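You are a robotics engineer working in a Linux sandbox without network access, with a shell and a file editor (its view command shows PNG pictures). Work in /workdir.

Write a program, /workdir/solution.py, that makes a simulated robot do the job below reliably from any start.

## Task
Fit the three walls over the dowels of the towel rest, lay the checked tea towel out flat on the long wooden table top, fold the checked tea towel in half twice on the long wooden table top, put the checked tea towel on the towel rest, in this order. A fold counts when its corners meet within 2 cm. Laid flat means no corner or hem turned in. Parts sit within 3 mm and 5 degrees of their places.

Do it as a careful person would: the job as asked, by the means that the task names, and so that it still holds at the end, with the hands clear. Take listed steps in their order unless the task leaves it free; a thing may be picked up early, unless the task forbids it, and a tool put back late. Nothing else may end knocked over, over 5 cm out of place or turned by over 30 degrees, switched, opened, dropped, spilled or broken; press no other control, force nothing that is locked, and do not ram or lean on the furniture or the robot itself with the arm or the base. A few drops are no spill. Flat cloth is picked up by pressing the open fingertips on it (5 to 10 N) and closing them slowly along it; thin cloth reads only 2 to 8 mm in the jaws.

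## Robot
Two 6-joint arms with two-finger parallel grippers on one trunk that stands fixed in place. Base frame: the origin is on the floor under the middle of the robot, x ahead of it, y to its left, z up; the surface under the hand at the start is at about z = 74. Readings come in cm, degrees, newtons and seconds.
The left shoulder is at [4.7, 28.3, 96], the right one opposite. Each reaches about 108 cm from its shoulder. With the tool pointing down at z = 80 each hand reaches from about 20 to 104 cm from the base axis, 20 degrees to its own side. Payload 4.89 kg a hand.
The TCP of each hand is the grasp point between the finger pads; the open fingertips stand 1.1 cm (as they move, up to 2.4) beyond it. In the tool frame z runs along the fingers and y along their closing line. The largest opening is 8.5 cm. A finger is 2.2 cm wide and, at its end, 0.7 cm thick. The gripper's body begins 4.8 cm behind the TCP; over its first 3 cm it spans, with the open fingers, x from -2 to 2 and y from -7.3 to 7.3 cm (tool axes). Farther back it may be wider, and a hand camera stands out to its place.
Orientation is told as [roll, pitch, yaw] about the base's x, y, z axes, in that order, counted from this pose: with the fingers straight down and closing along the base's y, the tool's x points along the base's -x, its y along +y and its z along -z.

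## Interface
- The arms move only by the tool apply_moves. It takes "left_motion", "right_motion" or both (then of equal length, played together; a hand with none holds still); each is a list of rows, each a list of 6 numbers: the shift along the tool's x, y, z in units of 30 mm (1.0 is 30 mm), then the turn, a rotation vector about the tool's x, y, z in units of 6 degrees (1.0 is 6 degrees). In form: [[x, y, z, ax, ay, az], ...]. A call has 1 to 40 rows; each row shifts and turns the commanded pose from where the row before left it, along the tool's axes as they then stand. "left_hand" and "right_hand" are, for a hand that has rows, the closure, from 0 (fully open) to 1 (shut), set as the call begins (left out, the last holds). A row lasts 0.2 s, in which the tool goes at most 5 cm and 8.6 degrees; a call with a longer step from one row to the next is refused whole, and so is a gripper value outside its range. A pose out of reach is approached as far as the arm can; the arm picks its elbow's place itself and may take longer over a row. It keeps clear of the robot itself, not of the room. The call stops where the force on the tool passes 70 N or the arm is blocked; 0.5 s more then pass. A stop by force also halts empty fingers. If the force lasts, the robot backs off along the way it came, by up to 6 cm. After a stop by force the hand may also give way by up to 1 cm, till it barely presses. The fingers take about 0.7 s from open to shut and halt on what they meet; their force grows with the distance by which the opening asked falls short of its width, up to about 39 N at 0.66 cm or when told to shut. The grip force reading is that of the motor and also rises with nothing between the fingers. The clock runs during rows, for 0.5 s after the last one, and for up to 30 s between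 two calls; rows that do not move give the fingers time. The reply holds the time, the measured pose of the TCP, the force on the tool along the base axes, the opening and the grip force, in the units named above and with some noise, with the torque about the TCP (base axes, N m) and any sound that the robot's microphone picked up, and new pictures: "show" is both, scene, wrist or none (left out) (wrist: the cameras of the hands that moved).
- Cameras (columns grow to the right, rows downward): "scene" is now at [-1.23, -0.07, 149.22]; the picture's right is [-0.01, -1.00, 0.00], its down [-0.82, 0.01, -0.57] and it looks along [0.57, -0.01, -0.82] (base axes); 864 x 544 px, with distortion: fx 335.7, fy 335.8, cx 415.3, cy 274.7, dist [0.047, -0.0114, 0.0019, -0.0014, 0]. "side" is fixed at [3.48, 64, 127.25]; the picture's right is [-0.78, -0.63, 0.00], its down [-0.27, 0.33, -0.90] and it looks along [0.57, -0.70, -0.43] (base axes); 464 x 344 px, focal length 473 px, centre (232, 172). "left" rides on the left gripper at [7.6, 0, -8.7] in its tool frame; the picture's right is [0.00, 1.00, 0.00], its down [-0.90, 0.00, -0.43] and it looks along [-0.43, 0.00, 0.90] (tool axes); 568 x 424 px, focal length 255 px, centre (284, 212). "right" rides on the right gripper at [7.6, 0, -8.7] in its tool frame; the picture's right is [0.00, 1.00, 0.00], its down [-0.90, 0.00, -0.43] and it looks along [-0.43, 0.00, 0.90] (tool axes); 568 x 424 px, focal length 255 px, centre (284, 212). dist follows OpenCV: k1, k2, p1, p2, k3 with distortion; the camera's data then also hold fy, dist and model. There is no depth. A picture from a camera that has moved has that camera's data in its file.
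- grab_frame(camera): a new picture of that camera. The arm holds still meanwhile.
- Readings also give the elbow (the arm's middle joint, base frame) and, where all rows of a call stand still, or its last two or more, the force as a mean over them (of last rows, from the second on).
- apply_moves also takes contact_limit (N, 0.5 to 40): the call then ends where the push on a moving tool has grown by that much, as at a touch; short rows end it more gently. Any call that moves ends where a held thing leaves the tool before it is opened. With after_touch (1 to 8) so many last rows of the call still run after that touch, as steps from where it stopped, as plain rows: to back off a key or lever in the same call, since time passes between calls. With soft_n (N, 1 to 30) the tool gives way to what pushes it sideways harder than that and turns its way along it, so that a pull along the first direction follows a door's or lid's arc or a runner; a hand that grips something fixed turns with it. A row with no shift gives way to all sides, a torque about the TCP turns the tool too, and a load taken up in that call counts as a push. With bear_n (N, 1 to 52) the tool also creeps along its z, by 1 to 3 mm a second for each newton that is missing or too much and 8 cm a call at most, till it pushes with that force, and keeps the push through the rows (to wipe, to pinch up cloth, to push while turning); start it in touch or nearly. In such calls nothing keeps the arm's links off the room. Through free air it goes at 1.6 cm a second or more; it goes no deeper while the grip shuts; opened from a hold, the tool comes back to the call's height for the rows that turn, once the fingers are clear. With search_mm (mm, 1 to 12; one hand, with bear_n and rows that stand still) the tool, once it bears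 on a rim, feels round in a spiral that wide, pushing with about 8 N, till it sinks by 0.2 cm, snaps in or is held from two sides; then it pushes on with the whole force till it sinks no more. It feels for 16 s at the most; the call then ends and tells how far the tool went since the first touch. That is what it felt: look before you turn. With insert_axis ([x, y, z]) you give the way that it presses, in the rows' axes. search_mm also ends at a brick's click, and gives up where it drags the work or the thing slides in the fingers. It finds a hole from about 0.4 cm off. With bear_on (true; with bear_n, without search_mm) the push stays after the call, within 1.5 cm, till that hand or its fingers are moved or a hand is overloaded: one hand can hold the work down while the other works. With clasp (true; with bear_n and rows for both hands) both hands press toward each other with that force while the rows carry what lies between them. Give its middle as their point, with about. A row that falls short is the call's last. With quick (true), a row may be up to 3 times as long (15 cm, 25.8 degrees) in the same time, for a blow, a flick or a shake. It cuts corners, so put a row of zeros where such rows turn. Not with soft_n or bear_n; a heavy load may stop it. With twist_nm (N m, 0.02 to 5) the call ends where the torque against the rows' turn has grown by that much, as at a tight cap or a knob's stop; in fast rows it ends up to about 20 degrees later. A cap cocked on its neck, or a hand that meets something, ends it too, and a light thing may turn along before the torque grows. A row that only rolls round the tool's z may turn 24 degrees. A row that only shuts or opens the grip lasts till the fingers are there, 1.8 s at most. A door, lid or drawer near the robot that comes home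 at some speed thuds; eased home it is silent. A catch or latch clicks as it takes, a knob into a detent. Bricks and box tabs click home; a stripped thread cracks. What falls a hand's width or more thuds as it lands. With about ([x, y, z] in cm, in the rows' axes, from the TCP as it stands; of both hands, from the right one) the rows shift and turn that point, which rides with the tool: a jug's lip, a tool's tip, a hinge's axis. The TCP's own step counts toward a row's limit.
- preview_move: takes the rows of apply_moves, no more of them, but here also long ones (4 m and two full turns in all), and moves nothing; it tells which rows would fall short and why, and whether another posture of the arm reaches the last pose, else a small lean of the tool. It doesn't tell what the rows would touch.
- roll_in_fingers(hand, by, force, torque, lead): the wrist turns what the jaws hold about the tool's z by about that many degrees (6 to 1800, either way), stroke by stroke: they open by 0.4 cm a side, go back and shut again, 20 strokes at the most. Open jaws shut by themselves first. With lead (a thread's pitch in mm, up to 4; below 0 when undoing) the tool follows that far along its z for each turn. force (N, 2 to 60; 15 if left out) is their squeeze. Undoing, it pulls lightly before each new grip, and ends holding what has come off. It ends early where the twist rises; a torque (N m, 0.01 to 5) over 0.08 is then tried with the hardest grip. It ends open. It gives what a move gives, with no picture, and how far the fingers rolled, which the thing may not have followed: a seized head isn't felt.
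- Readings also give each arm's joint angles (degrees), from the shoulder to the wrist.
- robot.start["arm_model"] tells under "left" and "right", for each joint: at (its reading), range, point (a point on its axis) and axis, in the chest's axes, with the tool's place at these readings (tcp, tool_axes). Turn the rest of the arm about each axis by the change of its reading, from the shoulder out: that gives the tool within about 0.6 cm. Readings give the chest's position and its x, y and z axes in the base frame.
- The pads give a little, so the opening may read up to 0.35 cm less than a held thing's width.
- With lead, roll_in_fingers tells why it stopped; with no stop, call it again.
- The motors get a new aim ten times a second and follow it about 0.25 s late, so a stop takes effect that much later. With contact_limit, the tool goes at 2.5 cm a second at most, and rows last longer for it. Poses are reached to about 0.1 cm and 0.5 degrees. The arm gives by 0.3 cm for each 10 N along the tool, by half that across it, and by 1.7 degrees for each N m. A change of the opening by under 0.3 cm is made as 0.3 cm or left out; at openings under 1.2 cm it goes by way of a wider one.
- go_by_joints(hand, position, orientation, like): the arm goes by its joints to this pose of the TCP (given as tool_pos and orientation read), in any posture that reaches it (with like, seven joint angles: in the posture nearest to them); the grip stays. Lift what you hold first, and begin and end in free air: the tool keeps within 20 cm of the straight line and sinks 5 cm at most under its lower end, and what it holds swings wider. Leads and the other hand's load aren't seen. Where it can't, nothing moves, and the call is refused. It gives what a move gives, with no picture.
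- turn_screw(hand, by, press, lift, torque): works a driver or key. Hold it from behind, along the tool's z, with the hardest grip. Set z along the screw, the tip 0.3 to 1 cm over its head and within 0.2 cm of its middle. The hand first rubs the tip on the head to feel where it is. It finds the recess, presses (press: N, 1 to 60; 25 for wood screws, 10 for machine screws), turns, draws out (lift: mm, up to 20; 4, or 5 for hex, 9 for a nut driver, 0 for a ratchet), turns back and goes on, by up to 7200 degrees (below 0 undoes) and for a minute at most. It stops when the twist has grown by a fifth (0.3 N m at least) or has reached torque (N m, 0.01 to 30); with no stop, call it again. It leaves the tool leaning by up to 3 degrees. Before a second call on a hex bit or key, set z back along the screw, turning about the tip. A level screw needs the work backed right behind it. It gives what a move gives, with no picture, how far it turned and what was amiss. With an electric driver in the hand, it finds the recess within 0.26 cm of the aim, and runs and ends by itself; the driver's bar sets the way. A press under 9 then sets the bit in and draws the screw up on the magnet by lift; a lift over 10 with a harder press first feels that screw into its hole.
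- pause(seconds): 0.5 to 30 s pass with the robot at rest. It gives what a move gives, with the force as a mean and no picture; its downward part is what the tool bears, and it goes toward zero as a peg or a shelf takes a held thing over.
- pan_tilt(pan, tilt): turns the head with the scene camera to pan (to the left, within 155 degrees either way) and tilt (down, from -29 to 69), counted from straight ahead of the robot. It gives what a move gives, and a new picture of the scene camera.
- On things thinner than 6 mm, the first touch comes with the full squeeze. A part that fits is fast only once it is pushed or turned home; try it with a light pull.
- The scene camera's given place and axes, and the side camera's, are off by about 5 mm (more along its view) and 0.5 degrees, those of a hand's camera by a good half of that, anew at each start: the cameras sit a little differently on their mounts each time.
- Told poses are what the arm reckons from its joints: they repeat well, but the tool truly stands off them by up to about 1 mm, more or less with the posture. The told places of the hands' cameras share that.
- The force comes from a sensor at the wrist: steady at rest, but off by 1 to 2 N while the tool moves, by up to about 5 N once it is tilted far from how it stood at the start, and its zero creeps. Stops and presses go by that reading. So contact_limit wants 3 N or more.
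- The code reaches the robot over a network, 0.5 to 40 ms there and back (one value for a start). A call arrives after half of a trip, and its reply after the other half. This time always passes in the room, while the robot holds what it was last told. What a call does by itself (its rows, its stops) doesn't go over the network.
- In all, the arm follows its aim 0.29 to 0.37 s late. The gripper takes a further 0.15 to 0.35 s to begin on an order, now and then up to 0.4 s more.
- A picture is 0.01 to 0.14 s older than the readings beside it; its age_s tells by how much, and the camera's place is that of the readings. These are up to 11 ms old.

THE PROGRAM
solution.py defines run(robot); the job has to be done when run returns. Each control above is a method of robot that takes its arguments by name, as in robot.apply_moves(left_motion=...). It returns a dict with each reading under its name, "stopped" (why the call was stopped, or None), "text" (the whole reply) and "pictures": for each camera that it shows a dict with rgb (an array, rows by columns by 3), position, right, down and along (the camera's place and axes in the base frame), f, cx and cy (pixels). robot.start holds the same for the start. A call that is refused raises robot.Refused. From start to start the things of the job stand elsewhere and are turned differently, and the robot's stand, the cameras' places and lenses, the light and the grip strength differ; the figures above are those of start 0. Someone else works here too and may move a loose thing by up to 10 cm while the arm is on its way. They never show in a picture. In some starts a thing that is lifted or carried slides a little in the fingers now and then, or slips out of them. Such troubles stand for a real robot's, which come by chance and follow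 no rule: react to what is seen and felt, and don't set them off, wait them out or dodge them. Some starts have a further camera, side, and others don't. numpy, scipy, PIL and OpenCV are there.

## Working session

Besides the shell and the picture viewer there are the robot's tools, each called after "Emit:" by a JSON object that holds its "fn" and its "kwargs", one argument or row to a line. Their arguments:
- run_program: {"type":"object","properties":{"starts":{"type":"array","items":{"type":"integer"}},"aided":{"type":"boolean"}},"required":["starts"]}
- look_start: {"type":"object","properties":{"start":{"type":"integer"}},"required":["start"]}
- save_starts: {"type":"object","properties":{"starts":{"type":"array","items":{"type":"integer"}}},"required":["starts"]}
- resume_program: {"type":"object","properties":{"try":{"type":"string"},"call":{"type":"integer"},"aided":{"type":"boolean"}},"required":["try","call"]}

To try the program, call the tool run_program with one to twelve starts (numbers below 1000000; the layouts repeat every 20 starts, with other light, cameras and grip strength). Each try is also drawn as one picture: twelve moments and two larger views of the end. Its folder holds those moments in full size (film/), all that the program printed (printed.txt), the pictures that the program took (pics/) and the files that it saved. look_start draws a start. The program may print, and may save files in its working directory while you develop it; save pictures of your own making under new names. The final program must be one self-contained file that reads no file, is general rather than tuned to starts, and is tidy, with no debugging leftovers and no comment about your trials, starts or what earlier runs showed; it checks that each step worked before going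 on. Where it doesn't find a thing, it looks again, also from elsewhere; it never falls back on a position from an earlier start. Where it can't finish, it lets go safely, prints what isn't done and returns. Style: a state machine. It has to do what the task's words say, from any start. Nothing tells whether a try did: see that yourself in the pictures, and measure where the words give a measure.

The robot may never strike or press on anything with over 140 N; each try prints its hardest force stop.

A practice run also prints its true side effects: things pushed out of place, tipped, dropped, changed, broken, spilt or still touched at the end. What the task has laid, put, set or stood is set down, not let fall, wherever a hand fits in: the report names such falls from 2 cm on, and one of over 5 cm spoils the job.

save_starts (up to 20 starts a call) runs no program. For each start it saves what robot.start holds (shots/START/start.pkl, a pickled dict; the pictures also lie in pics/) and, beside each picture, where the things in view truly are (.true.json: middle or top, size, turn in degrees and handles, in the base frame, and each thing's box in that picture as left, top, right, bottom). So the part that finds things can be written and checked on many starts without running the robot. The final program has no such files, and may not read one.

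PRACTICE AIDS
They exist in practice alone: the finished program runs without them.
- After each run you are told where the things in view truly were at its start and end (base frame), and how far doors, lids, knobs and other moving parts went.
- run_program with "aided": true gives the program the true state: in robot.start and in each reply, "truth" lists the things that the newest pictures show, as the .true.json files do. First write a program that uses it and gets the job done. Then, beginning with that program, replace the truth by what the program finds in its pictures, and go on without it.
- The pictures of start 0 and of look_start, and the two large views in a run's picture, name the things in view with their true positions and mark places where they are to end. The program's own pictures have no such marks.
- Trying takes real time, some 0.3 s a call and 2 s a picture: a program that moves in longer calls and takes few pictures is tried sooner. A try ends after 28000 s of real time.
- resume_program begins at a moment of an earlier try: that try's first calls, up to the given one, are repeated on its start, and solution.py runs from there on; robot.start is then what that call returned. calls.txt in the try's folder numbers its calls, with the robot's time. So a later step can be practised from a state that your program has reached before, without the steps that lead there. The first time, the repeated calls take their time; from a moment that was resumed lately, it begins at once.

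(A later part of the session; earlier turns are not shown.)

```bash
cd /workdir && sed -n 1,520p dev/cloth.py
```

```text
# ---------------------------------------------------------------- handling the towel

PRESS = 7.0
STROKE = 5.0
EMPTY = 0.1
SURE_GRIP = 0.17
DRAG = 6.0
BEST_SKEW = -0.15
HANG_LEVEL = TABLE + 56.0
TRAIL = heading(66)
# How layered cloth is taken along a line: its thickness; where the right hand pinches, from the line's closed end;
# the line's height at its open end, what it is shortened by and its slope when raised; how far from the open end
# and how wide the left hand grips; and how far under the line each hand's fingertips then lie.
Ridge = collections.namedtuple("Ridge", "thickness pinch_at height shortening slope along opening depths")
MIDDLE_RIDGE = Ridge(0.0, (1.0, 0.0), 1.2, 0.0, 42.0, 3.0, 5.0, {"right": 2.3, "left": 2.3})
CREASE_RIDGE = Ridge(0.5, (1.1, -0.5), 1.0, 1.2, 45.0, 5.0, 6.5, {"right": 2.0, "left": 2.8})


class Folder:
    """Lays the towel out beside the rest, folds it and puts it on the rest."""

    def __init__(self, rig, rest, edge):
        self.rig, self.rest, self.edge = rig, rest, edge
        near = np.clip(edge + 9, 35, 54)
        self.middle = np.array([near + TOWEL[1] / 2, rest[1] + 20 + TOWEL[0] / 2])
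        self.far = edge + 42
        self.quarter_place = np.array([max(edge + 13, 46), self.middle[1] - 10])
        if self.quarter_place[0] + 23 > self.far:
            self.quarter_place += [5, 10]
        self.last_seen = None
        self.trailing = -1

    # ---- looking

    def level_at(self, point):
        return PLATE_TOP if off_plate(self.rest, point) < 0 else TABLE

    def search(self):
        """Where the towel is, as the head sees it or else a hand."""
        rig = self.rig
        rig.travel(PARKING, **jaws(HANDS, FULL_OPENING))
        lookouts = [("left", y) for y in (40, 10)] + [("right", y) for y in (-20, -50)]
        for camera, y in [("scene", 0)] + lookouts:
            if camera in HANDS:
                rig.travel(dict(PARKING, **{camera: pose_at((self.edge + 20, y), TABLE + 42)}))
            outline = Outline(rig.look(camera), (self.edge + 26, 5), (70, 130))
            if outline.area > 100:
                return outline.points.mean(0)
        raise Setback("the towel was not found")

    def survey(self):
        """The whole towel as a hand sees it from above."""
        rig = self.rig
        for height in (41, 41, 47, 47):
            over = self.search() if self.last_seen is None else self.last_seen
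            hand, other = HANDS if over[1] > self.rest[1] + 12 else HANDS[::-1]
            rig.park(other)
            eye = pose_at((max(over[0], 36), over[1]), TABLE + height)
            eye[:2] -= 0.55 * height * across(np.radians(rig.behind_tip(hand, eye)[4:]))
            rig.travel({hand: eye}, **jaws([hand], FULL_OPENING))
            outline = Outline(rig.look(hand, ABOVE_FINGERS), over, 90, self.level_at(over) + 0.3)
            self.last_seen = (outline.points.min(0) + outline.points.max(0)) / 2 if outline.area > 100 else None
            sketch("survey", outline, rig)  # DEV
            if self.last_seen is not None and outline.whole:
                return outline
        self.last_seen = None
        raise Setback("the towel was not seen whole")

    # ---- gripping

    def press(self, hands, force):
        """Lowers the fingertips until they bear on what is under them."""
        for rows in (7, 4, 4, 4):
            hovering = [hand for hand in hands if self.rig.force(hand)[2] < 0.6 * force]
            if hovering:
                self.rig.hold(hovering, rows, bear_n=force)

    def squeeze(self, hands, width):
        """Closes the fingers to a width while they bear on the cloth."""
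        if "force" in (self.rig.hold(hands, bear_n=PRESS, **jaws(hands, width)) or ""):
            raise Setback("the fingers jammed on the table")

    def pinch(self, tips, opening, steps=1, hovering=()):
        """Presses the open fingertips down at these poses and shuts them; returns the hands that got nothing.

        The hovering hands have bare table under their fingertips, and shut just above it.
        """
        rig, pressing = self.rig, [hand for hand in tips if hand not in hovering]
        rig.glide({hand: raised(tip, 0.8) for hand, tip in tips.items()}, 14.0, **jaws(tips, opening))
        for hand in hovering:
            rig.settle(hand, rig.behind_tip(hand, raised(tips[hand], 0.18)))
            rig.hold([hand], **jaws([hand], 0))
        if pressing:
            self.press(pressing, PRESS)
            for width in np.linspace(opening, 0, steps + 1)[1:]:
                self.squeeze(pressing, width)
        rig.move({hand: raised(rig.pose(hand), 2) for hand in tips}, 8.0, **jaws(tips, 0))
        note("   pinched", opening, hovering, [(h, rig.opening(h), rig.now[h + "_grasp_force"]) for h in tips])  # DEV
        return [hand for hand in tips if rig.opening(hand) < SURE_GRIP]

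    def corner_close_by(self, hand, point, inward, leeway=4.0):
        """Looks again at a corner under a hand; returns its place, its direction into the cloth and the outline."""
        close = Outline(self.rig.look(hand, ABOVE_FINGERS), point, 20, self.level_at(point) + 0.3)
        seen, direction = close.tip(-heading(inward), close.around(point, leeway + 1))
        sketch("close", close, self.rig, [(seen, direction)])  # DEV
        if np.linalg.norm(seen - point) > leeway:
            raise Setback("the towel is not where it was seen")
        return seen, wrap(direction, near=inward), close

    def take_corners(self, corners, inset=1.9, opening=4.9):
        """Takes corners (hand -> point, direction into the cloth, direction that it will have) along their middles.

        Returns for each hand the yaw at which the cloth leaves it in that later direction.
        """
        rig, turns, aims = self.rig, {}, {}
        for hand, (point, inward, later) in corners.items():
            inward = wrap(inward, near=later)
            midway = (inward + later) / 2
            turns[hand] = wrap(midway, 180, rig.azimuth(hand, point) - 30 * SIDE[hand]) - midway
            aims[hand] = (point, inward)
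        for attempt in range(3):
            rig.travel({hand: pose_at(point + inset * heading(inward), TABLE + 12, inward + turns[hand])
                        for hand, (point, inward) in aims.items()}, **jaws(aims, FULL_OPENING))
            tips, hovering, width = {}, [], opening + 0.5 * attempt
            for hand in aims:
                point, inward, close = self.corner_close_by(hand, *aims[hand])
                aims[hand] = (point, inward)
                depth = inset + 0.5 * attempt
                tips[hand] = pose_at(point + depth * heading(inward), self.level_at(point), inward + turns[hand])
                if not close.covers(placed([*point, inward], [[depth + 1, -width / 2], [depth + 1, width / 2]])).any():
                    hovering.append(hand)
            aims = {hand: aims[hand] for hand in self.pinch(tips, width, hovering=hovering)}
            if not aims:
                return {hand: later + turns[hand] for hand, (_, _, later) in corners.items()}
        raise Setback("a corner would not come into the fingers")

    def hem_grip(self, hand, corner, turn, side):
        """The fingertips' pose that pinches up a ridge along a long hem, from a close look at its corner."""
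        corner, _, close = self.corner_close_by(hand, corner, turn - SIDE[hand] * (90 + 45 * side))
        frame, inward = np.append(corner, turn + close.grid_turn(corner, 8.0, turn)), -np.array([side, SIDE[hand]])
        depth, along = (seen_from(frame, close.points[close.around(corner, 10.0)]) * inward).T
        hem = depth[np.abs(along - 3.5) < 1.5].min()
        rim = max(along[np.abs(depth - hem - inside) < 0.5].min() for inside in (2.7, 6.7))
        tip = pose_at(placed(frame, inward * [hem + 4.8, rim + 0.9]), TABLE, frame[2] - 90 * SIDE[hand])
        sketch("close", close, self.rig, [(tip, frame[2])])  # DEV
        return corner, tip

    def take_hem(self, sheet, side):
        """Takes the near (side -1) or far (1) hem at both its ends."""
        turn = sheet.frame[2]
        corners = {hand: point for hand, (point, _) in sheet.edge_tips(side).items()}
        for attempt in range(3):
            self.rig.travel({hand: pose_at(point - 4 * side * heading(turn), TABLE + 12, turn - 90 * SIDE[hand])
                             for hand, point in corners.items()}, **jaws(corners, FULL_OPENING))
            tips = {}
            for hand in corners:
                corners[hand], tips[hand] = self.hem_grip(hand, corners[hand], turn, side)
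            corners = {hand: corners[hand] for hand in self.pinch(tips, 5.1 + 0.4 * attempt, steps=2)}
            if not corners:
                return
        raise Setback("the hem would not come into the fingers")

    def holds(self, hand):
        return EMPTY < self.rig.opening(hand) < 2.0

    def check_hold(self, hands=HANDS):
        if not all(self.holds(hand) for hand in hands):
            raise Setback("the towel slipped out of the fingers")

    def shake(self, hands, swing=4.0):
        """Flicks the hanging cloth to and fro, which throws turned-in hems and corners open."""
        rig = self.rig
        rig.play({hand: [shifted(rig.pose(hand), (by, 0)) for by in (swing, -swing) * 3 + (0,)] for hand in hands}, quick=True)
        self.check_hold(hands)

    def let_go(self, hands, opening, away=(0, 0)):
        rig = self.rig
        rig.hold(hands, **jaws(hands, opening))
        clear = {hand: raised(shifted(rig.tip(hand), away), 2.5) for hand in hands}
        rig.glide({hand: [tip, pose_at(tip, tip[2] + 11, tip[3])] for hand, tip in clear.items()}, 14.0)

    def put_down(self):
        """Sets whatever the hands still hold of the towel down on the table and lets go."""
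        rig = self.rig
        self.last_seen = None
        lifted = [hand for hand in HANDS if self.holds(hand) and rig.tip(hand)[2] > TABLE + 4]
        idle = [hand for hand in HANDS if hand not in lifted]
        if idle:
            rig.hold(idle, **jaws(idle, 5.5))
            rig.travel({hand: PARKING[hand] for hand in idle})
        if lifted:
            here = np.mean([rig.tip(hand) for hand in lifted], axis=0)
            shift = np.r_[self.middle + [3, 0] - here[:2], 0, 0, 0, 0]
            rig.glide({hand: [raised(rig.tip(hand), max(TABLE + 35 - here[2], 0)),
                              pose_at(rig.tip(hand) + shift, TABLE + 35, rig.tip(hand)[3]),
                              pose_at(rig.tip(hand) + shift, TABLE + 3, rig.tip(hand)[3])] for hand in lifted}, 14.0)
            self.let_go(lifted, 5.5)

    # ---- two hands on one edge

    def span(self):
        return np.linalg.norm((self.rig.tip("left") - self.rig.tip("right"))[:3])

    def line(self):
        """The direction from the right hand to the left."""
        return bearing(self.rig.tip("left") - self.rig.tip("right"))

    def carry(self, waypoints, line, yaws, span, speed, lean=(0.0, 0.0)):
        """Takes the middle between the hands through waypoints (x, y, z); the lean comes in over the last two."""
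        shares = np.clip(np.arange(len(waypoints)) - len(waypoints) + 3, 0, 2) / 2
        self.rig.glide({hand: [pose_at(np.asarray(point[:2]) + SIDE[hand] * span / 2 * heading(line), point[2],
                                       yaws[hand], share * np.asarray(lean))
                               for point, share in zip(waypoints, shares)] for hand in HANDS}, speed)
        self.check_hold()

    def stretch(self, most):
        """Draws the hands apart until the cloth between them is taut; returns how far apart they then are."""
        rig = self.rig
        pull = np.r_[heading(self.line()) * (most - self.span()) / 2, 0, 0, 0, 0]
        rig.move({hand: rig.pose(hand) + SIDE[hand] * pull for hand in HANDS}, 2.4, contact_limit=3)
        note("   stretched", self.span(), rig.force("left"), rig.force("right"))  # DEV
        self.check_hold()
        return self.span()

    @staticmethod
    def hang_point(end, direction, drop, drag=DRAG):
        """Where the hands begin so that cloth which hangs by drop ends laid out behind the point end."""
        return np.append(end - (drop + drag) * direction, TABLE + drop + 3)

    def lay(self, end, direction, drop, line, yaws, span, drag=DRAG, last=((3, 3), (0, 0.4)), lean=(0.0, 0.0)):
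        """Lets the hanging cloth touch down, drags it straight and lays it out behind the hands."""
        way = ((drop + drag, drop + 1), (drop - 4, drop - 4)) + last
        self.rig.hold(HANDS, 3)
        if drop > 22.5: snap("settled", self.rig, HANDS)  # DEV
        if drop < 21: report("   hanging %s %s" % (self.rig.force("left"), self.rig.force("right")), self.rig)  # DEV
        self.carry([np.append(end - back * direction, TABLE + height) for back, height in way], line, yaws, span, 9.0, lean)

    # ---- laying the towel flat

    def handiest_tip(self, outline):
        """The sharpest tip of a heap that the left hand gets at."""
        def awkwardness(tip):
            point, inward = tip
            grip = point + 2.5 * heading(inward)
            return (outline.around(point, 4.0).mean() * outline.area
                    + 10 * max(6.0 - abs(off_plate(self.rest, grip)), 0) + 10 * max(self.edge + 5 - grip[0], 0)
                    + 10 * max(35 - grip[0], 0) + 3 * max(-self.rig.slack("left", pose_at(grip, TABLE + 12)), 0))

        return min((outline.tip(heading(angle)) for angle in range(0, 360, 20)), key=awkwardness)

    def hang_and_drag(self, yaw, way):
        """Lifts what the left hand holds clear of the table, shakes it and drags it through points (x, y, height)."""
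        rig = self.rig
        over = pose_at((self.drag_lane() + 2, self.middle[1] - 2), HANG_LEVEL, yaw)
        rig.glide({"left": [pose_at((3 * rig.tip("left") + over) / 4, TABLE + 22, yaw), over]}, 20.0)
        self.check_hold(["left"])
        self.shake(["left"])
        rig.glide({"left": pose_at(way[0], HANG_LEVEL, yaw)}, 14.0)
        rig.hold(["left"], 3)
        rig.glide({"left": [pose_at(point, TABLE + point[2], yaw) for point in way]}, 15.0)
        self.check_hold(["left"])

    def draw_out(self, tip, inset):
        """Lifts the towel by a tip and drags it, which leaves a corner trailing."""
        point, inward = tip
        self.rig.park("right", None if point[1] > -8 else RIGHT_ASIDE)
        yaw = self.take_corners({"left": (point, inward, inward)}, inset, 5.0)["left"]
        centre = np.array([self.drag_lane() + 2, self.middle[1] + 1])
        self.hang_and_drag(yaw, [np.append(centre + by * TRAIL, height) for by, height in ((22, 50), (-22, 12), (-22, 3))])
        self.let_go(["left"], 5.5)
        self.last_seen = centre - 5 * TRAIL

    def drag_lane(self):
        return max(self.edge + 19, 45)

    def lay_diagonal(self, outline):
        """Hangs the towel by its trailing corner, takes the opposite one and lays it down doubled over."""
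        rig = self.rig
        x, y = self.drag_lane(), self.middle[1]
        yaws = self.take_corners({"left": (*outline.tip(TRAIL), -90)})
        self.hang_and_drag(yaws["left"], [(x, y - 21, 52), (x, y + 18, 24)])
        rig.travel({"right": pose_at((x, y - 12), TABLE + 26, 90)}, **jaws(["right"], FULL_OPENING))
        tail = Outline(rig.look("right", ABOVE_FINGERS), (x, y - 10), 50)
        sketch("tail", tail, rig, [tail.tip([0, -1])])  # DEV
        yaws.update(self.take_corners({"right": (*tail.tip([0, -1]), 90)}))
        end, back = self.middle - [TOWEL[1] / 2, -1], np.array([-1.0, 0])
        self.carry([np.append(self.middle + [0, 1], TABLE + 28)], 90, yaws, min(self.span(), 38), 16.0)
        span = self.stretch(np.linalg.norm(TOWEL) - 1)
        self.shake(HANDS)
        self.carry([self.hang_point(end, back, 24)], 90, yaws, min(span - 1.5, 48), 12.0)
        self.lay(end, back, 24, 90, yaws, min(span - 1.5, 48))
        self.let_go(HANDS, 5.5)
        self.last_seen = end + [12, 0]
        return span

    def open_out(self, outline):
        """Takes the upper flap of the doubled towel by its long edge and lays the towel out from it."""
        right, left = outline.tip([0, -1]), outline.tip([0, 1])
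        along = unit(left[0] - right[0])
        outward, centre = -across(along), (left[0] + right[0]) / 2
        side = np.sign(outline.grid_turn(centre + 9 * outward, 6.0, bearing(along)))
        flap = outline.tip(outward + 0.2 * side * -along, (outline.points - centre) @ along * -side > -2)
        note("   flap", outline.grid_turn(centre + 9 * outward, 6.0, bearing(along)), flap, (flap[0] - centre) @ outward)  # DEV
        if (flap[0] - centre) @ outward < 14:
            raise Setback("the towel shows no free flap")
        corners = {"left": left, "right": flap} if side > 0 else {"left": flap, "right": right}
        yaws = self.take_corners({hand: (*corners[hand], -135 * SIDE[hand]) for hand in HANDS})
        self.lay_out(1, yaws, TOWEL[0], TOWEL[1] - 1.0, 2.0, ((3, 3), (0, 0.4)))
        self.let_go(HANDS, 5.5)

    def lay_out(self, way, yaws, width, drop, ahead, last, lean=(0.0, 0.0)):
        """Hangs the towel taut by the long edge that the hands hold, shakes it and lays it out, away from the robot
        (way 1) or toward it (-1), leaving room for what will lie ahead of the hands. Returns their goal and span."""
        near = max(self.edge + 1, 27) if way > 0 else max(self.edge + 5, 33.5)
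        far = np.clip(min(self.far + 1, 86), near + TOWEL[1] + 6, near + TOWEL[1] + 12)
        start, hem = (near, far)[::way]
        end, direction = np.array([hem - way * ahead, self.middle[1]]), np.array([way, 0.0])
        drag = abs(end[0] - start) - drop
        here = (self.rig.tip("left") + self.rig.tip("right"))[:2] / 2
        over = np.array([self.drag_lane() + 2, self.middle[1]])
        self.carry([np.append((here + over) / 2, TABLE + 20), np.append(over, TABLE + drop + 5)], 90, yaws,
                   min(self.span() - 1.5, 39), 16.0)
        span = self.stretch(width) - 0.4
        self.shake(HANDS, 6.0)
        self.carry([self.hang_point(end, direction, drop, drag)], 90, yaws, span, 12.0)
        self.lay(end, direction, drop, 90, yaws, span, drag, last, lean)
        self.last_seen, self.trailing = np.array([hem - way * TOWEL[1] / 2, end[1]]), -way
        return end, span

    def lay_again(self, sheet, side):
        """Lays the towel out anew from a long edge. The strip beyond the fingers is set down pointing ahead;
        the ridge by which the towel was held stays behind it as a pleat."""
        direction = np.array([side, 0.0])
        yaws, ahead = {hand: -90.0 * SIDE[hand] for hand in HANDS}, lean_toward(direction, 45)
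        self.take_hem(sheet, side)
        end, span = self.lay_out(side, yaws, TOWEL[0] - 1.3, TOWEL[1] - 7.0, 6.0, ((7, 9), (0, 5)), ahead)
        for forward, height in ((-2.3, 1.7), (1.5, 1.4)):
            self.carry([np.append(end + forward * direction, TABLE + height)], 90, yaws, span, 6.0, ahead)
        sideview("down", self.rig)  # DEV
        self.let_go(HANDS, 2.0, -2.5 * direction)

    def pull_apart(self, sheet, sides, length, beyond, drift=(0.0, 0.0)):
        """Draws two corners (hand -> near or far side) apart under the fingertips, this far beyond their due
        distance, and both of them along by a drift in the sheet's frame."""
        rig, turn = self.rig, sheet.frame[2]
        inward = {hand: turn - SIDE[hand] * (90 + 45 * sides[hand]) for hand in HANDS}
        yaws = {hand: wrap(inward[hand], 180) for hand in HANDS}
        corners = {hand: sheet.edge_tips(sides[hand])[hand][0] for hand in HANDS}
        leans = {hand: rig.cramped_lean(hand, corners[hand]) for hand in HANDS}
        rig.travel({hand: pose_at(corners[hand], TABLE + 12, yaws[hand], leans[hand]) for hand in HANDS},
                   **jaws(HANDS, FULL_OPENING))
        corners = {hand: self.corner_close_by(hand, corners[hand], inward[hand], 5.5)[0] for hand in HANDS}
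        line = corners["left"] - corners["right"]
        pull = (max(length - np.linalg.norm(line), 0) + beyond) / 2 * unit(line)
        drift = placed([0, 0, turn], drift)
        drift[1] += np.clip(3.0 - off_plate(self.rest, corners["right"] + drift - pull), 0, 4)
        rig.glide({hand: [pose_at(corners[hand] + 2.3 * heading(inward[hand]), TABLE + height, yaws[hand], leans[hand])
                          for height in (6, 1.0)] for hand in HANDS}, 10.0, **jaws(HANDS, 0.5))
        self.press(HANDS, STROKE)
        rig.move({hand: shifted(rig.pose(hand), drift + SIDE[hand] * pull) for hand in HANDS}, 2.5, bear_n=STROKE)
        note("   smoothed", float(length - np.linalg.norm(line)), rig.force("left"), rig.force("right"))  # DEV
        rig.move({hand: [raised(rig.pose(hand), by) for by in (1, 9)] for hand in HANDS}, (5.0, 12.0))

    def pull_diagonals(self, sheet):
        """Opens pleats across the towel; the fingertips slide on over the corners and press them flat."""
        for side, beyond in ((-1, 2.6), (1, 1.2)):
            self.pull_apart(sheet, {"left": side, "right": -side}, np.linalg.norm(TOWEL), beyond)

    def pull_hems(self, sheet):
        """Takes the slack out of both long hems."""
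        for side in (-self.trailing, self.trailing):
            self.pull_apart(sheet, {"left": side, "right": side}, TOWEL[0], 1.5, (1.5 * side, 0))

    def square_up(self, sheet):
        """Stretches the shorter diagonal until it matches the other."""
        excess = sheet.skew() - BEST_SKEW
        side = -1 if excess > 0 else 1
        self.pull_apart(sheet, {"left": side, "right": -side}, 0, min(1.3 * abs(excess), 2.6))

    # ---- folding

    def check_unmoved(self, hand, sheet):
        """Looks whether the towel under a hand still lies as it was surveyed."""
        close = Outline(self.rig.look(hand, ABOVE_FINGERS), self.rig.tip(hand), 30, TABLE + 0.5)
        sketch("unmoved", close, self.rig)  # DEV
        if not close.agrees_with(sheet.outline):
            raise Setback("the towel is not where it was seen")

    def fold_across(self, sheet):
        """Pinches up the middles of both long edges, so that the halves hang together, and lays them down."""
        rig = self.rig
        near, far = sheet.on_middle_line([-1, 0]), sheet.on_middle_line([1, 0])
        line = bearing(far - near)
        tips = {"right": pose_at(near + 0.9 * heading(line), TABLE, line),
                "left": pose_at(far - 0.9 * heading(line), TABLE, line)}
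        rig.travel({hand: raised(tip, 10) for hand, tip in tips.items()}, **jaws(HANDS, FULL_OPENING))
        for hand in HANDS:
            self.check_unmoved(hand, sheet)
        if self.pinch(tips, 4.4, steps=2):
            raise Setback("the middle of the towel did not come into the fingers")
        yaws, span, drop = {hand: 0.0 for hand in HANDS}, max(self.span(), TOWEL[1] - 2.1), TOWEL[0] / 2 - 2.3
        end, direction = self.middle - [0, TOWEL[0] / 2 - 3], np.array([0, -1.0])
        self.carry([np.append((near + far) / 2, TABLE + 0.6 * drop), self.hang_point(end, direction, drop, drag=9)],
                   0, yaws, span, 9.0)
        self.lay(end, direction, drop, 0, yaws, span, 9, ((3, 3), (0, 0.6)))
        self.let_go(HANDS, 3.0, 1.5 * direction)
        self.last_seen = end + [0, 9]

    def take_ridge(self, sheet, closed_end, open_end, ridge):
        """Pinches a line across the layers at its closed end and raises that, so that they stand together as a
        tent; then grips the tent from both sides near its open end and brings the line level."""
        rig = self.rig
        inward, line = unit(closed_end - open_end), bearing(open_end - closed_end)
        yaws = {"right": line, "left": line - 180}
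        pivot = np.append(open_end + 0.5 * inward, TABLE + ridge.height)
        length = np.linalg.norm(closed_end - open_end) - 0.5 - ridge.shortening

        def on_ridge(hand, along, below, slope):
            out, up = np.append(inward, 0), np.array([0, 0, 1.0])
            cos, sin = heading(slope)
            point = pivot + along * (cos * out + sin * up) + below * (sin * out - cos * up)
            return pose_at(point, point[2], yaws[hand], lean_toward(inward, slope))

        grip = pose_at(closed_end + placed([0, 0, line], ridge.pinch_at), TABLE + ridge.thickness, line)
        rig.travel({"right": raised(grip, 10), "left": on_ridge("left", 1.0, -9, ridge.slope)},
                   **jaws(["right"], FULL_OPENING))
        self.check_unmoved("right", sheet)
        if ridge is MIDDLE_RIDGE:
            self.pinch_both_layers(grip)
        elif self.pinch({"right": grip}, 4.5, steps=2):
            raise Setback("the crease did not come into the fingers")
        rig.glide({"right": [on_ridge("right", length, ridge.depths["right"], slope)
                             for slope in np.linspace(10, ridge.slope, 5)]}, 10.0)
        self.check_hold(["right"])
        rig.glide({"left": [on_ridge("left", ridge.along, below, ridge.slope) for below in (-4, ridge.depths["left"])]},
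                  8.0, **jaws(["left"], ridge.opening))
        report("   tent", rig, "left")  # DEV
        for width in (2.5, 0):
            rig.hold(["left"], **jaws(["left"], width))
        note("   squeezed", rig.opening("left"), rig.now["left_grasp_force"])  # DEV
        self.check_hold()
        rig.glide({hand: [raised(on_ridge(hand, along, ridge.depths[hand], slope),
                                 length * (heading(ridge.slope)[1] - heading(slope)[1]))
                          for slope in np.linspace(ridge.slope, 0, 6)[1:]]
                   for hand, along in (("right", length), ("left", ridge.along))}, 10.0)

    def pinch_both_layers(self, grip):
        """Humps a crease at its very edge, where its layers cannot part, and shuts on the hump at the grip."""
        rig, hands, inward = self.rig, ["right"], heading(grip[3])
        for outside in (1.7, 1.3, 0.9):
            edge = shifted(grip, -outside * inward)
            rig.glide({"right": [raised(edge, 2), raised(edge, 0.8)]}, 14.0, **jaws(hands, 4.5))
            self.press(hands, PRESS)
            for width in (3.0, 1.4):
                self.squeeze(hands, width)
            rig.move({"right": raised(rig.pose("right"), 0.6)}, 5.0, **jaws(hands, 2.6))
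            rig.move({"right": shifted(rig.pose("right"), outside * inward)}, 5.0)
            rig.hold(hands, **jaws(hands, 0))
            rig.move({"right": raised(rig.pose("right"), 2)}, 8.0)
            note("   pinched", [("right", rig.opening("right"), rig.now["right_grasp_force"])])  # DEV
            if rig.opening("right") > SURE_GRIP:
                return
        raise Setback("the crease did not come into the fingers")

    def fold_along(self, sheet):
        """Lifts the doubled towel along its middle and lays it down toward the robot."""
        self.take_ridge(sheet, sheet.on_side([0, -1]), sheet.on_side([0, 1]), MIDDLE_RIDGE)
        yaws, span, drop = {"right": 90.0, "left": -90.0}, self.span(), TOWEL[1] / 2 - 2.2
        end, direction = self.quarter_place, np.array([-1.0, 0])
        self.carry([self.hang_point(end - 5 * direction, direction, drop)], 90, yaws, span, 9.0)
        self.lay(end - 5 * direction, direction, drop, 90, yaws, span, last=((3, 3), (0, 1.2)))
        for back, speed in ((4, 9.0), (0, 5.0)):
            self.carry([np.append(end - back * direction, TABLE + 1.2)], 90, yaws, span, speed, lean_toward(-direction, 45))
        self.let_go(HANDS, 1.5, 2.5 * direction)
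        self.last_seen = end + [6, 0]

    def move_quarter(self, sheet, goal, level, over_wall=False):
        """Takes the folded towel by its last crease and lays it down with its middle in the frame goal."""
        turn, reach = sheet.frame[2], sheet.size[1] / 2 - 2
        closed_end, open_end = (sheet.on_side([-1, 0], side * reach) + placed([0, 0, turn], [0.5, -2 * side])
                                for side in (1, -1))
        self.take_ridge(sheet, closed_end, open_end, CREASE_RIDGE)
        span, start = self.span(), (self.rig.tip("left") + self.rig.tip("right"))[:2] / 2
        self.carry([np.append(start + 12 * heading(turn), TABLE + 20)], turn + 90,
                   {hand: turn - 90 * SIDE[hand] for hand in HANDS}, span, 9.0)
        turn = goal[2]
        yaws, away = {hand: turn - 90 * SIDE[hand] for hand in HANDS}, heading(turn)
        end = placed(goal, [-5.0, (CREASE_RIDGE.pinch_at[0] - CREASE_RIDGE.along - 0.5) / 2])
        back, low = (20.7, 14.2) if over_wall else (19.3, 12.8)
        way = [np.append(end + back * away, level + height) for back, height in
               ((back + 0.3, 18.8), (back, low), (back - 7.5, low - 2.9), (6, 2.8), (4, 1.3), (0, 1.3))]
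        self.carry(way[:1], turn + 90, yaws, span, 12.0)
        self.rig.hold(HANDS, 3)
        report("   over", self.rig, "right")  # DEV
        self.carry(way[1:-1], turn + 90, yaws, span, 9.0, lean_toward(away, 22))
        self.carry(way[-1:], turn + 90, yaws, span, 5.0, lean_toward(away, 22))
        self.let_go(HANDS, 3.5, -1.5 * away)
        self.last_seen = goal[:2]

    def even_up(self, sheet):
        """Lets the folded towel hang from its crease once more, which brings its layers level."""
        self.move_quarter(sheet, np.append(self.quarter_place + [5, 1], 0), TABLE)

    def put_on_rest(self, sheet):
        turn = wrap(self.rest[2] + 90, 180)
        self.move_quarter(sheet, np.append(placed(self.rest, [0, -0.8]), turn), PLATE_TOP,
                          over_wall=across(heading(self.rest[2])) @ heading(turn) > 0)
```

```bash
cd /workdir && cat dev/core.py && cat dev/clothvis.py
```

```text
"""Fit the walls of the towel rest, lay the tea towel out, fold it twice and put it on the rest.

Lengths are in cm and angles in degrees, in the base frame. A hand's pose is
[x, y, z, yaw, lean_x, lean_y]: the tool points down, is turned by yaw about the vertical and is
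then leant by the horizontal rotation vector (lean_x, lean_y).
"""
import collections
import itertools

import cv2
import numpy as np
from scipy import ndimage
from scipy.optimize import least_squares
from scipy.spatial.transform import Rotation

TABLE = 74.0
TRAVEL_LEVEL = TABLE + 20.0
HANDS = ("left", "right")
TOOL_DOWN = np.diag([-1.0, 1.0, -1.0])
CAMERA_IN_TOOL = np.array([7.6, 0.0, -8.7])
FULL_OPENING = 8.5
FINGERTIP = 2.4
FINGER_THICKNESS = 1.3
ABOVE_FINGERS = 243
QUADRANTS = np.array([[-1, -1], [1, -1], [1, 1], [-1, 1]])
SIDE = {"left": 1, "right": -1}
PARKING = {"left": np.array([42, 50, TABLE + 32, 0, 0, 0]), "right": np.array([42, -32, TABLE + 32, 0, 0, 0])}
RIGHT_ASIDE = np.array([48, -66, TABLE + 32, 0, 0, 0])


class Setback(Exception):
    """A step did not go as planned; the state machine looks again and decides anew."""


# ---------------------------------------------------------------- geometry

def heading(angle):
    return np.array([np.cos(np.radians(angle)), np.sin(np.radians(angle))])


def bearing(vector):
    return float(np.degrees(np.arctan2(vector[1], vector[0])))


def unit(vector):
    return np.asarray(vector, float) / max(np.linalg.norm(vector), 1e-9)


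def across(vector):
    return np.array([-vector[1], vector[0]], float)


def wrap(angle, period=360.0, near=0.0):
    return (angle - near + period / 2) % period - period / 2 + near


def placed(frame, local):
    """Points given in a frame (x, y, turn) on the table, in the base frame."""
    axis = heading(frame[2])
    return np.asarray(frame[:2]) + np.asarray(local, float) @ np.array([axis, across(axis)])


def seen_from(frame, points):
    """Points given in the base frame, in a frame (x, y, turn) on the table."""
    return placed([0, 0, -frame[2]], np.asarray(points)[..., :2] - frame[:2])


def pose_at(xy, z, yaw=0.0, lean=(0.0, 0.0)):
    return np.array([xy[0], xy[1], z, yaw, lean[0], lean[1]], float)


def raised(pose, by):
    return pose + np.array([0, 0, by, 0, 0, 0])


def shifted(pose, by):
    return pose + np.array([by[0], by[1], 0, 0, 0, 0])


def tool_axes(pose):
    turn = Rotation.from_rotvec([pose[4], pose[5], 0], degrees=True) * Rotation.from_euler("z", pose[3], degrees=True)
    return turn.as_matrix() @ TOOL_DOWN


def advanced(pose, by):
    """A pose moved along its fingers."""
    return pose + np.append(by * tool_axes(pose)[:, 2], np.zeros(3))


def lean_toward(direction, angle):
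    """The lean that makes the fingers point that many degrees toward a level direction."""
    return -across(unit(direction)) * angle


# ---------------------------------------------------------------- pictures

class View:
    """A picture with its camera; fix is a correction (turn in degrees, shift) in the camera's axes."""

    def __init__(self, picture, fix=np.zeros(6), rows=None):
        self.picture = picture
        self.rgb = np.ascontiguousarray(picture["rgb"][:rows])
        told = np.array([picture["right"], picture["down"], picture["along"]], float).T
        self.axes = told @ Rotation.from_rotvec(fix[:3], degrees=True).as_matrix()
        self.eye = np.asarray(picture["position"], float) + told @ fix[3:]
        self.focal = np.array([picture["f"], picture.get("fy", picture["f"])], float)
        self.middle = np.array([picture["cx"], picture["cy"]], float) - 0.5
        self.dist = np.array(picture.get("dist", np.zeros(5)), float)

    def project(self, points):
        seen = (np.asarray(points, float) - self.eye) @ self.axes
        x, y = np.moveaxis(seen[..., :2] / np.maximum(seen[..., 2:], 1e-3), -1, 0)
        if self.dist.any():
            k1, k2, p1, p2, k3 = self.dist
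            r2 = np.minimum(x * x + y * y, 3.0)
            gain = 1 + r2 * (k1 + r2 * (k2 + r2 * k3))
            x, y = (x * gain + 2 * p1 * x * y + p2 * (r2 + 2 * x * x),
                    y * gain + 2 * p2 * x * y + p1 * (r2 + 2 * y * y))
        return np.stack([x, y], -1) * self.focal + self.middle

    def rays(self, pixels):
        flat = (np.asarray(pixels, float).reshape(-1, 1, 2) - self.middle) / self.focal
        flat = cv2.undistortPoints(flat, np.eye(3), self.dist)[:, 0]
        return np.c_[flat, np.ones(len(flat))] @ self.axes.T

    def on_level(self, pixels, z):
        rays = self.rays(pixels)
        return (self.eye + rays * ((z - self.eye[2]) / rays[:, 2:]))[:, :2]


class Plan:
    """What a view shows on the level z, drawn from above: columns run along x, rows along y."""

    def __init__(self, view, middle, size, step, z):
        self.view, self.step, self.z = view, step, z
        count = np.round(np.broadcast_to(size, 2) / step).astype(int)
        self.origin = np.asarray(middle[:2], float) - (count - 1) * step / 2
        x, y = np.meshgrid(*(self.origin[i] + step * np.arange(count[i]) for i in range(2)))
        self.pixels = view.project(np.dstack([x, y, np.full_like(x, z)])).astype(np.float32)
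        self.rgb = self.draw(view.rgb.astype(np.float32))
        self.seen = self.draw(np.ones(view.rgb.shape[:2], np.float32)) > 0.99

    def draw(self, image):
        return cv2.remap(image, self.pixels[..., 0], self.pixels[..., 1], cv2.INTER_LINEAR)

    def place(self, cells):
        return self.origin + self.step * np.asarray(cells, float)

    def places(self):
        return self.place(np.dstack(np.indices(self.seen.shape)[::-1]))

    def cell(self, points):
        return (np.asarray(points, float) - self.origin) / self.step

    def sample(self, image, points):
        cells = self.cell(points)
        return ndimage.map_coordinates(image.astype(np.float32), [cells[..., 1], cells[..., 0]], order=1)

    def disc(self, diameter):
        width = int(diameter / self.step) // 2 * 2 + 1
        return cv2.getStructuringElement(cv2.MORPH_ELLIPSE, (width, width))

    def opened(self, mask, diameter):
        return cv2.morphologyEx(mask.astype(np.uint8), cv2.MORPH_OPEN, self.disc(diameter)) > 0

    def closed(self, mask, diameter):
        return cv2.morphologyEx(mask.astype(np.uint8), cv2.MORPH_CLOSE, self.disc(diameter)) > 0


def tints(rgb, blur=1.0):
    """Redness, yellowness and brightness; the first two do not change in a shadow."""
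    logs = np.log(cv2.GaussianBlur(rgb.astype(np.float32), (0, 0), blur) + 4.0)
    return logs[..., 0] - logs[..., 1], logs[..., 1] - logs[..., 2], logs.mean(-1)


def table_tints(plan):
    """The tints of the bare table top, as the commonest warm and pale colour in a plan."""
    red, yellow, bright = tints(plan.rgb)
    warm = plan.seen & (yellow > 0.13) & (red < 0.3) & (bright > 4.3)
    if warm.sum() < 50:
        return 0.17, 0.3, 5.0
    return tuple(float(np.median(t[warm])) for t in (red, yellow, bright))


# ---------------------------------------------------------------- the robot

class Rig:
    """The two arms and the cameras, moved by poses in the base frame."""

    def __init__(self, robot):
        self.robot = robot
        self.now = robot.start
        self.yaw = {hand: 0.0 for hand in HANDS}
        self.fix = {camera: np.zeros(6) for camera in HANDS + ("scene",)}
        chest = np.array(robot.start["chest position"], float)
        self.base = {hand: chest + robot.start["arm_model"][hand]["point"][0] for hand in HANDS}

    def pose(self, hand):
        turn = Rotation.from_euler("xyz", self.now[hand + "_orientation"], degrees=True)
        up = turn.apply([0, 0, 1.0])
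        lean = across(unit(up[:2])) * np.degrees(np.arccos(np.clip(up[2], -1, 1)))
        level = Rotation.from_rotvec([-lean[0], -lean[1], 0], degrees=True) * turn
        yaw = wrap(bearing(level.apply([1.0, 0, 0])), near=self.yaw[hand])
        return pose_at(self.now[hand + "_tool_pos"], self.now[hand + "_tool_pos"][2], yaw, lean)

    def opening(self, hand):
        return self.now[hand + "_grip_width"]

    def force(self, hand):
        return np.array(self.now[hand + "_ft_force"], float)

    def azimuth(self, hand, point):
        """The direction of the arm's plane when its wrist is over a point."""
        offset = np.asarray(point[:2]) - self.base[hand][:2]
        return bearing(offset) + SIDE[hand] * np.degrees(np.arcsin(min(13.4 / np.linalg.norm(offset), 1.0)))

    def slack(self, hand, pose):
        """How far a pose lies inside the arm's reach; below zero it is out of reach."""
        fingers = tool_axes(pose)[:, 2]
        wrist = pose[:3] - 24.2 * fingers
        azimuth = self.azimuth(hand, wrist)
        outward = np.append(heading(azimuth), 0)
        last_link = unit(np.cross(fingers, np.append(across(outward), 0)))
        span = wrist - 10.0 * last_link - self.base[hand]
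        stretch = np.hypot(span @ outward, span[2])
        return 80.5 - stretch

    def cramped_lean(self, hand, point):
        """The lean that keeps the wrist far enough from the arm's base while the fingers work round a point."""
        inward = self.base[hand][:2] - point
        return lean_toward(inward, np.clip(2.3 * (31.5 - np.linalg.norm(inward)), 0, 25))

    def tip(self, hand):
        """The hand's pose, told for the point where its shut fingertips meet."""
        return advanced(self.pose(hand), FINGERTIP)

    def behind_tip(self, hand, tip):
        """The hand's pose for a pose of its fingertips, leant outward as far as its reach demands."""
        azimuth = self.azimuth(hand, tip)
        for angle in range(0, 60, 2):
            pose = advanced(pose_at(tip, tip[2], np.clip(tip[3], azimuth - 155, azimuth + 155),
                                    tip[4:] + lean_toward(heading(azimuth), angle)), -FINGERTIP)
            if self.slack(hand, pose) >= 0:
                break
        return pose

    def call(self, control, **arguments):
        try:
            self.now = getattr(self.robot, control)(**arguments)
        except self.robot.Refused as refusal:
            raise Setback(f"a move was refused: {refusal}") from refusal
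        for hand in HANDS:
            self.yaw[hand] = self.pose(hand)[3]
        trace(self, control, arguments)  # DEV
        return self.now

    def rows(self, hand, path):
        """The steps in the tool's axes that take a hand through these poses, from where it stands."""
        poses = [self.pose(hand)] + list(path)
        axes = [tool_axes(pose) for pose in poses]
        return [np.r_[axes[i].T @ (poses[i + 1] - poses[i])[:3] / 3.0,
                      Rotation.from_matrix(axes[i].T @ axes[i + 1]).as_rotvec(degrees=True) / 6.0].tolist()
                for i in range(len(path))]

    def reaches(self, hand, pose):
        """Whether a hand can come down to a pose from above."""
        rows = self.rows(hand, [(self.pose(hand) + raised(pose, 14)) / 2, raised(pose, 14), pose])
        return "fall short" not in self.robot.preview_move(**{hand + "_motion": rows})["text"]

    def play(self, paths, **options):
        """Runs each hand through its poses, one a row."""
        length = len(next(iter(paths.values())))
        rows = {hand: self.rows(hand, path) for hand, path in paths.items()}
        for first in range(0, length, 40):
            for hand in paths:
                self.yaw[hand] = paths[hand][min(first + 40, length) - 1][3]
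            self.call("apply_moves", **{hand + "_motion": rows[hand][first:first + 40] for hand in paths}, **options)
            if self.now["stopped"]:
                break
        return self.now["stopped"]

    def move(self, routes, speed=22.0, **options):
        """Moves the hands together through their waypoints, in straight lines (speed in cm/s)."""
        routes = {hand: np.vstack([self.pose(hand), np.atleast_2d(route)]) for hand, route in routes.items()}
        paths = {hand: [] for hand in routes}
        for leg, pace in enumerate(np.broadcast_to(speed, len(next(iter(routes.values()))) - 1)):
            steps = {hand: route[leg + 1] - route[leg] for hand, route in routes.items()}
            count = int(np.ceil(max(max(np.linalg.norm(step[:3]) / (0.2 * pace), np.linalg.norm(step[3:]) / 8.0, 1)
                                    for step in steps.values())))
            for hand, step in steps.items():
                paths[hand] += [routes[hand][leg] + step * (i + 1) / count for i in range(count)]
        return self.play(paths, **options)

    def go(self, routes, speed=22.0, **options):
        """A move through free air, which has to arrive."""
        self.move(routes, speed, **options)
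        self.check_arrival(routes)

    def glide(self, routes, speed=18.0, **options):
        """Moves the fingertips together through their waypoints, starting and ending gently."""
        routes = {hand: np.vstack([self.tip(hand), np.atleast_2d(route)]) for hand, route in routes.items()}
        legs = np.array([np.diff(route, axis=0) for route in routes.values()])
        times = np.r_[0, np.cumsum(np.maximum(np.linalg.norm(legs[..., :3], axis=-1) / speed,
                                              np.linalg.norm(legs[..., 3:], axis=-1) / 36.0).max(0) + 1e-3)]
        count, excess = int(times[-1] / 0.2) + 3, np.inf
        while excess > 1 and count < 400:
            pace = np.minimum(np.minimum(np.arange(count), np.arange(count)[::-1]) + 1, 3)
            moments = times[-1] * np.cumsum(pace) / pace.sum()
            paths = {hand: [self.behind_tip(hand, tip) for tip in
                            np.transpose([np.interp(moments, times, column) for column in route.T])]
                     for hand, route in routes.items()}
            steps = np.array([np.diff([self.pose(hand)] + path, axis=0) for hand, path in paths.items()])
            excess = max(np.linalg.norm(steps[..., :3], axis=-1).max() / 4.8,
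                         np.linalg.norm(steps[..., 3:], axis=-1).max() / 8.3)
            count = int(count * excess) + 1
        self.play(paths, **options)
        self.check_arrival(paths)

    def travel(self, tips, **options):
        """Rises, crosses and sinks to these poses of the fingertips."""
        routes = {}
        for hand, tip in tips.items():
            here = self.tip(hand)
            level = max(tip[2], min(here[2], TRAVEL_LEVEL))
            routes[hand] = [raised(here, max(min(level, TRAVEL_LEVEL) - here[2], 0)), raised(tip, level - tip[2]), tip]
        self.glide(routes, 22.0, **options)

    def park(self, hand, place=None):
        """Takes an empty hand out of the way."""
        place = PARKING[hand] if place is None else place
        if np.linalg.norm((self.tip(hand) - place)[:3]) > 2:
            self.travel({hand: place}, **jaws([hand], FULL_OPENING))

    def check_arrival(self, routes):
        for hand, route in routes.items():
            miss = self.pose(hand) - np.atleast_2d(route)[-1]
            if self.now["stopped"] or np.linalg.norm(miss[:3]) > 1.5 or np.linalg.norm(miss[3:]) > 5:
                note("   short", hand, self.pose(hand), np.atleast_2d(route)[-1])  # DEV
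                raise Setback(f"the {hand} hand's move ended early: {self.now['stopped'] or 'out of reach'}")

    def settle(self, hand, pose):
        """Takes up what a move has left of the way."""
        for _ in range(4):
            miss = self.pose(hand) - pose
            if np.linalg.norm(miss[:3]) < 0.06 and np.abs(miss[3:]).max() < 0.22:
                break
            self.move({hand: pose}, speed=5.0)

    def hold(self, hands, rows=1, **options):
        return self.play({hand: [self.pose(hand)] * rows for hand in hands}, **options)

    def look(self, camera, rows=None):
        return View(self.robot.grab_frame(camera=camera)["pictures"][camera], self.fix[camera], rows)


def jaws(hands, opening):
    """The arguments of a move that set these hands to an opening."""
    return {hand + "_hand": float(np.clip(1 - opening / FULL_OPENING, 0, 1)) for hand in hands}


# ---------------------------------------------------------------- seeing the towel

TOWEL = np.array([44.5, 29.6])
# The outlines (along x, along y) of the towel when flat, folded once and folded twice.
FLAT, HALF, QUARTER = np.array([29.0, 43.8]), np.array([29.3, 22.0]), np.array([14.9, 22.0])
HEM_TURNED_IN, DOG_EARED, PUCKERED, OPEN = range(4)


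class Outline:
    """The towel as a view shows it on a level: the largest patch of red squares and the lines between them."""

    def __init__(self, view, middle, size, z=TABLE + 0.3):
        self.plan = plan = Plan(view, middle, size, 0.2, z)
        table = table_tints(Plan(view, view.on_level([view.middle], z)[0], 100, 1.0, z))
        red, yellow, bright = tints(plan.rgb, 0.7)
        self.red = plan.opened(plan.seen & (bright > 2.8) & (red - yellow - table[0] + table[1] > 0.48), 0.6)
        labels, count = ndimage.label(cv2.dilate(self.red.astype(np.uint8), plan.disc(2.2)))
        patch = labels == 1 + np.argmax(ndimage.sum(self.red, labels, range(1, max(count, 1) + 1)))
        self.mask = ndimage.binary_fill_holes(plan.closed(self.red & patch, 2.2))
        self.points = plan.place(np.argwhere(self.mask)[:, ::-1])
        self.area = len(self.points) * plan.step ** 2
        self.whole = not (patch & ~ndimage.binary_erosion(plan.seen)).any()

    def tip(self, outward, among=None):
        """The point that lies farthest in a direction, and the direction from it into the cloth."""
        points = self.points if among is None else self.points[among]
        if not len(points):
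            raise Setback("the towel is not where it was seen")
        reach = points @ unit(outward)
        point = points[reach > reach.max() - 0.15].mean(0)
        around = self.points[np.linalg.norm(self.points - point, axis=1) < 4.5]
        return point, bearing(around.mean(0) - point)

    def around(self, point, radius):
        return np.linalg.norm(self.points - point, axis=1) < radius

    def covers(self, points):
        return self.plan.sample(self.mask, points) > 0.5

    def is_blunt(self, tip):
        return self.around(tip, 4.0).sum() * self.plan.step ** 2 > 17

    def corner_state(self, tip):
        """How a corner lies, by its angle and by the small red square between its hems."""
        labels = ndimage.label(self.red & self.mask)[0][self.mask]
        nearest = np.argmin(np.linalg.norm(self.points - tip, axis=1) + 99 * (labels == 0))
        square = np.sum(labels == labels[nearest]) * self.plan.step ** 2
        return HEM_TURNED_IN if square > 4.8 else DOG_EARED if self.is_blunt(tip) else PUCKERED if square < 1.8 else OPEN

    def agrees_with(self, earlier):
        """Whether the cloth lies as in an earlier outline, wherever this one shows it."""
        plan = self.plan
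        lit = ndimage.binary_erosion(plan.seen & (tints(plan.rgb)[2] > 3.5), plan.disc(2.0))
        return not plan.opened(lit & (self.mask != earlier.covers(plan.places())), 1.6).any()

    def grid_turn(self, point, radius, direction):
        """The direction of the white lines around a point, against a direction: from -45 to 45."""
        shade = cv2.GaussianBlur(self.red.astype(np.float32), (0, 0), 1.5)
        slope = cv2.Sobel(shade, cv2.CV_32F, 1, 0) + 1j * cv2.Sobel(shade, cv2.CV_32F, 0, 1)
        slope = slope[self.mask][self.around(point, radius)]
        return wrap(np.degrees(np.angle(np.sum(slope ** 4))) / 4 - direction, 90)


class Sheet:
    """The rectangle round an outline. Its own x runs about along the base's, whichever side is longer."""

    def __init__(self, outline):
        self.outline = outline
        turn = wrap(cv2.minAreaRect(outline.points.astype(np.float32))[2], 90)
        local = placed([0, 0, -turn], outline.points)
        low, high = np.percentile(local, [0.5, 99.5], axis=0)
        self.size = (high - low) / 0.99 + outline.plan.step
        self.frame = np.append(placed([0, 0, turn], (low + high) / 2), turn)
        self.tips = [outline.tip(placed([0, 0, turn], quadrant)) for quadrant in QUADRANTS]
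        self.corners = np.array([point for point, _ in self.tips])
        depth = ndimage.distance_transform_edt(~outline.mask) * outline.plan.step
        ends = QUADRANTS * self.size / 2
        self.dent = max(outline.plan.sample(depth, placed(self.frame, np.linspace(a, b, 40))).max()
                        for a, b in zip(ends, np.roll(ends, 1, axis=0)))

    def measures(self, size, under, over, dent):
        """Whether the outline fills a rectangle of this size."""
        return bool((self.size > size - under).all() and (self.size < size + over).all() and self.dent < dent)

    def edge_tips(self, side):
        """The corners of the near (side -1) or far (1) edge, for each hand the one on its side."""
        return {"right": self.tips[0 if side < 0 else 1], "left": self.tips[3 if side < 0 else 2]}

    def corner_states(self, side):
        return [self.outline.corner_state(point) for point, _ in self.edge_tips(side).values()]

    def narrowest(self):
        """The length of the shorter of the two sides that run from near to far."""
        return np.linalg.norm(self.corners[[0, 3]] - self.corners[[1, 2]], axis=1).min()

    def skew(self):
        """How much longer the diagonal from near right to far left is than the other one."""
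        return np.linalg.norm(self.corners[0] - self.corners[2]) - np.linalg.norm(self.corners[1] - self.corners[3])

    def shows_long_edge(self, side):
        """Whether the towel lies roughly open, with a long edge on the near (side -1) or far (1) side."""
        (right, _), (left, _) = self.edge_tips(side).values()
        return 37 < np.linalg.norm(left - right) < 46 and self.outline.area > 750

    def on_side(self, outward, along=0.0):
        """The point of the outline on one side (a unit vector in the sheet's frame), this far from its middle."""
        local = placed([0, 0, -self.frame[2]], self.outline.points - self.frame[:2])
        strip = np.abs(local @ across(outward) - along) < 1.5
        return placed(self.frame, np.max(local[strip] @ outward) * np.asarray(outward) + along * across(outward))

    def on_middle_line(self, outward):
        """The point where the white line nearest to the middle of a side runs into that side."""
        end = self.on_side(outward)
        inward = -placed([0, 0, self.frame[2]], outward)
        offsets = np.arange(-2.4, 2.41, 0.1)
        grid = end + np.linspace(0.6, 4.5, 14)[:, None, None] * inward + offsets[:, None] * across(inward)
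        redness = ndimage.uniform_filter1d(self.outline.plan.sample(self.outline.red, grid).mean(0), 9)
        return end + offsets[np.argmin(redness)] * across(inward)
```

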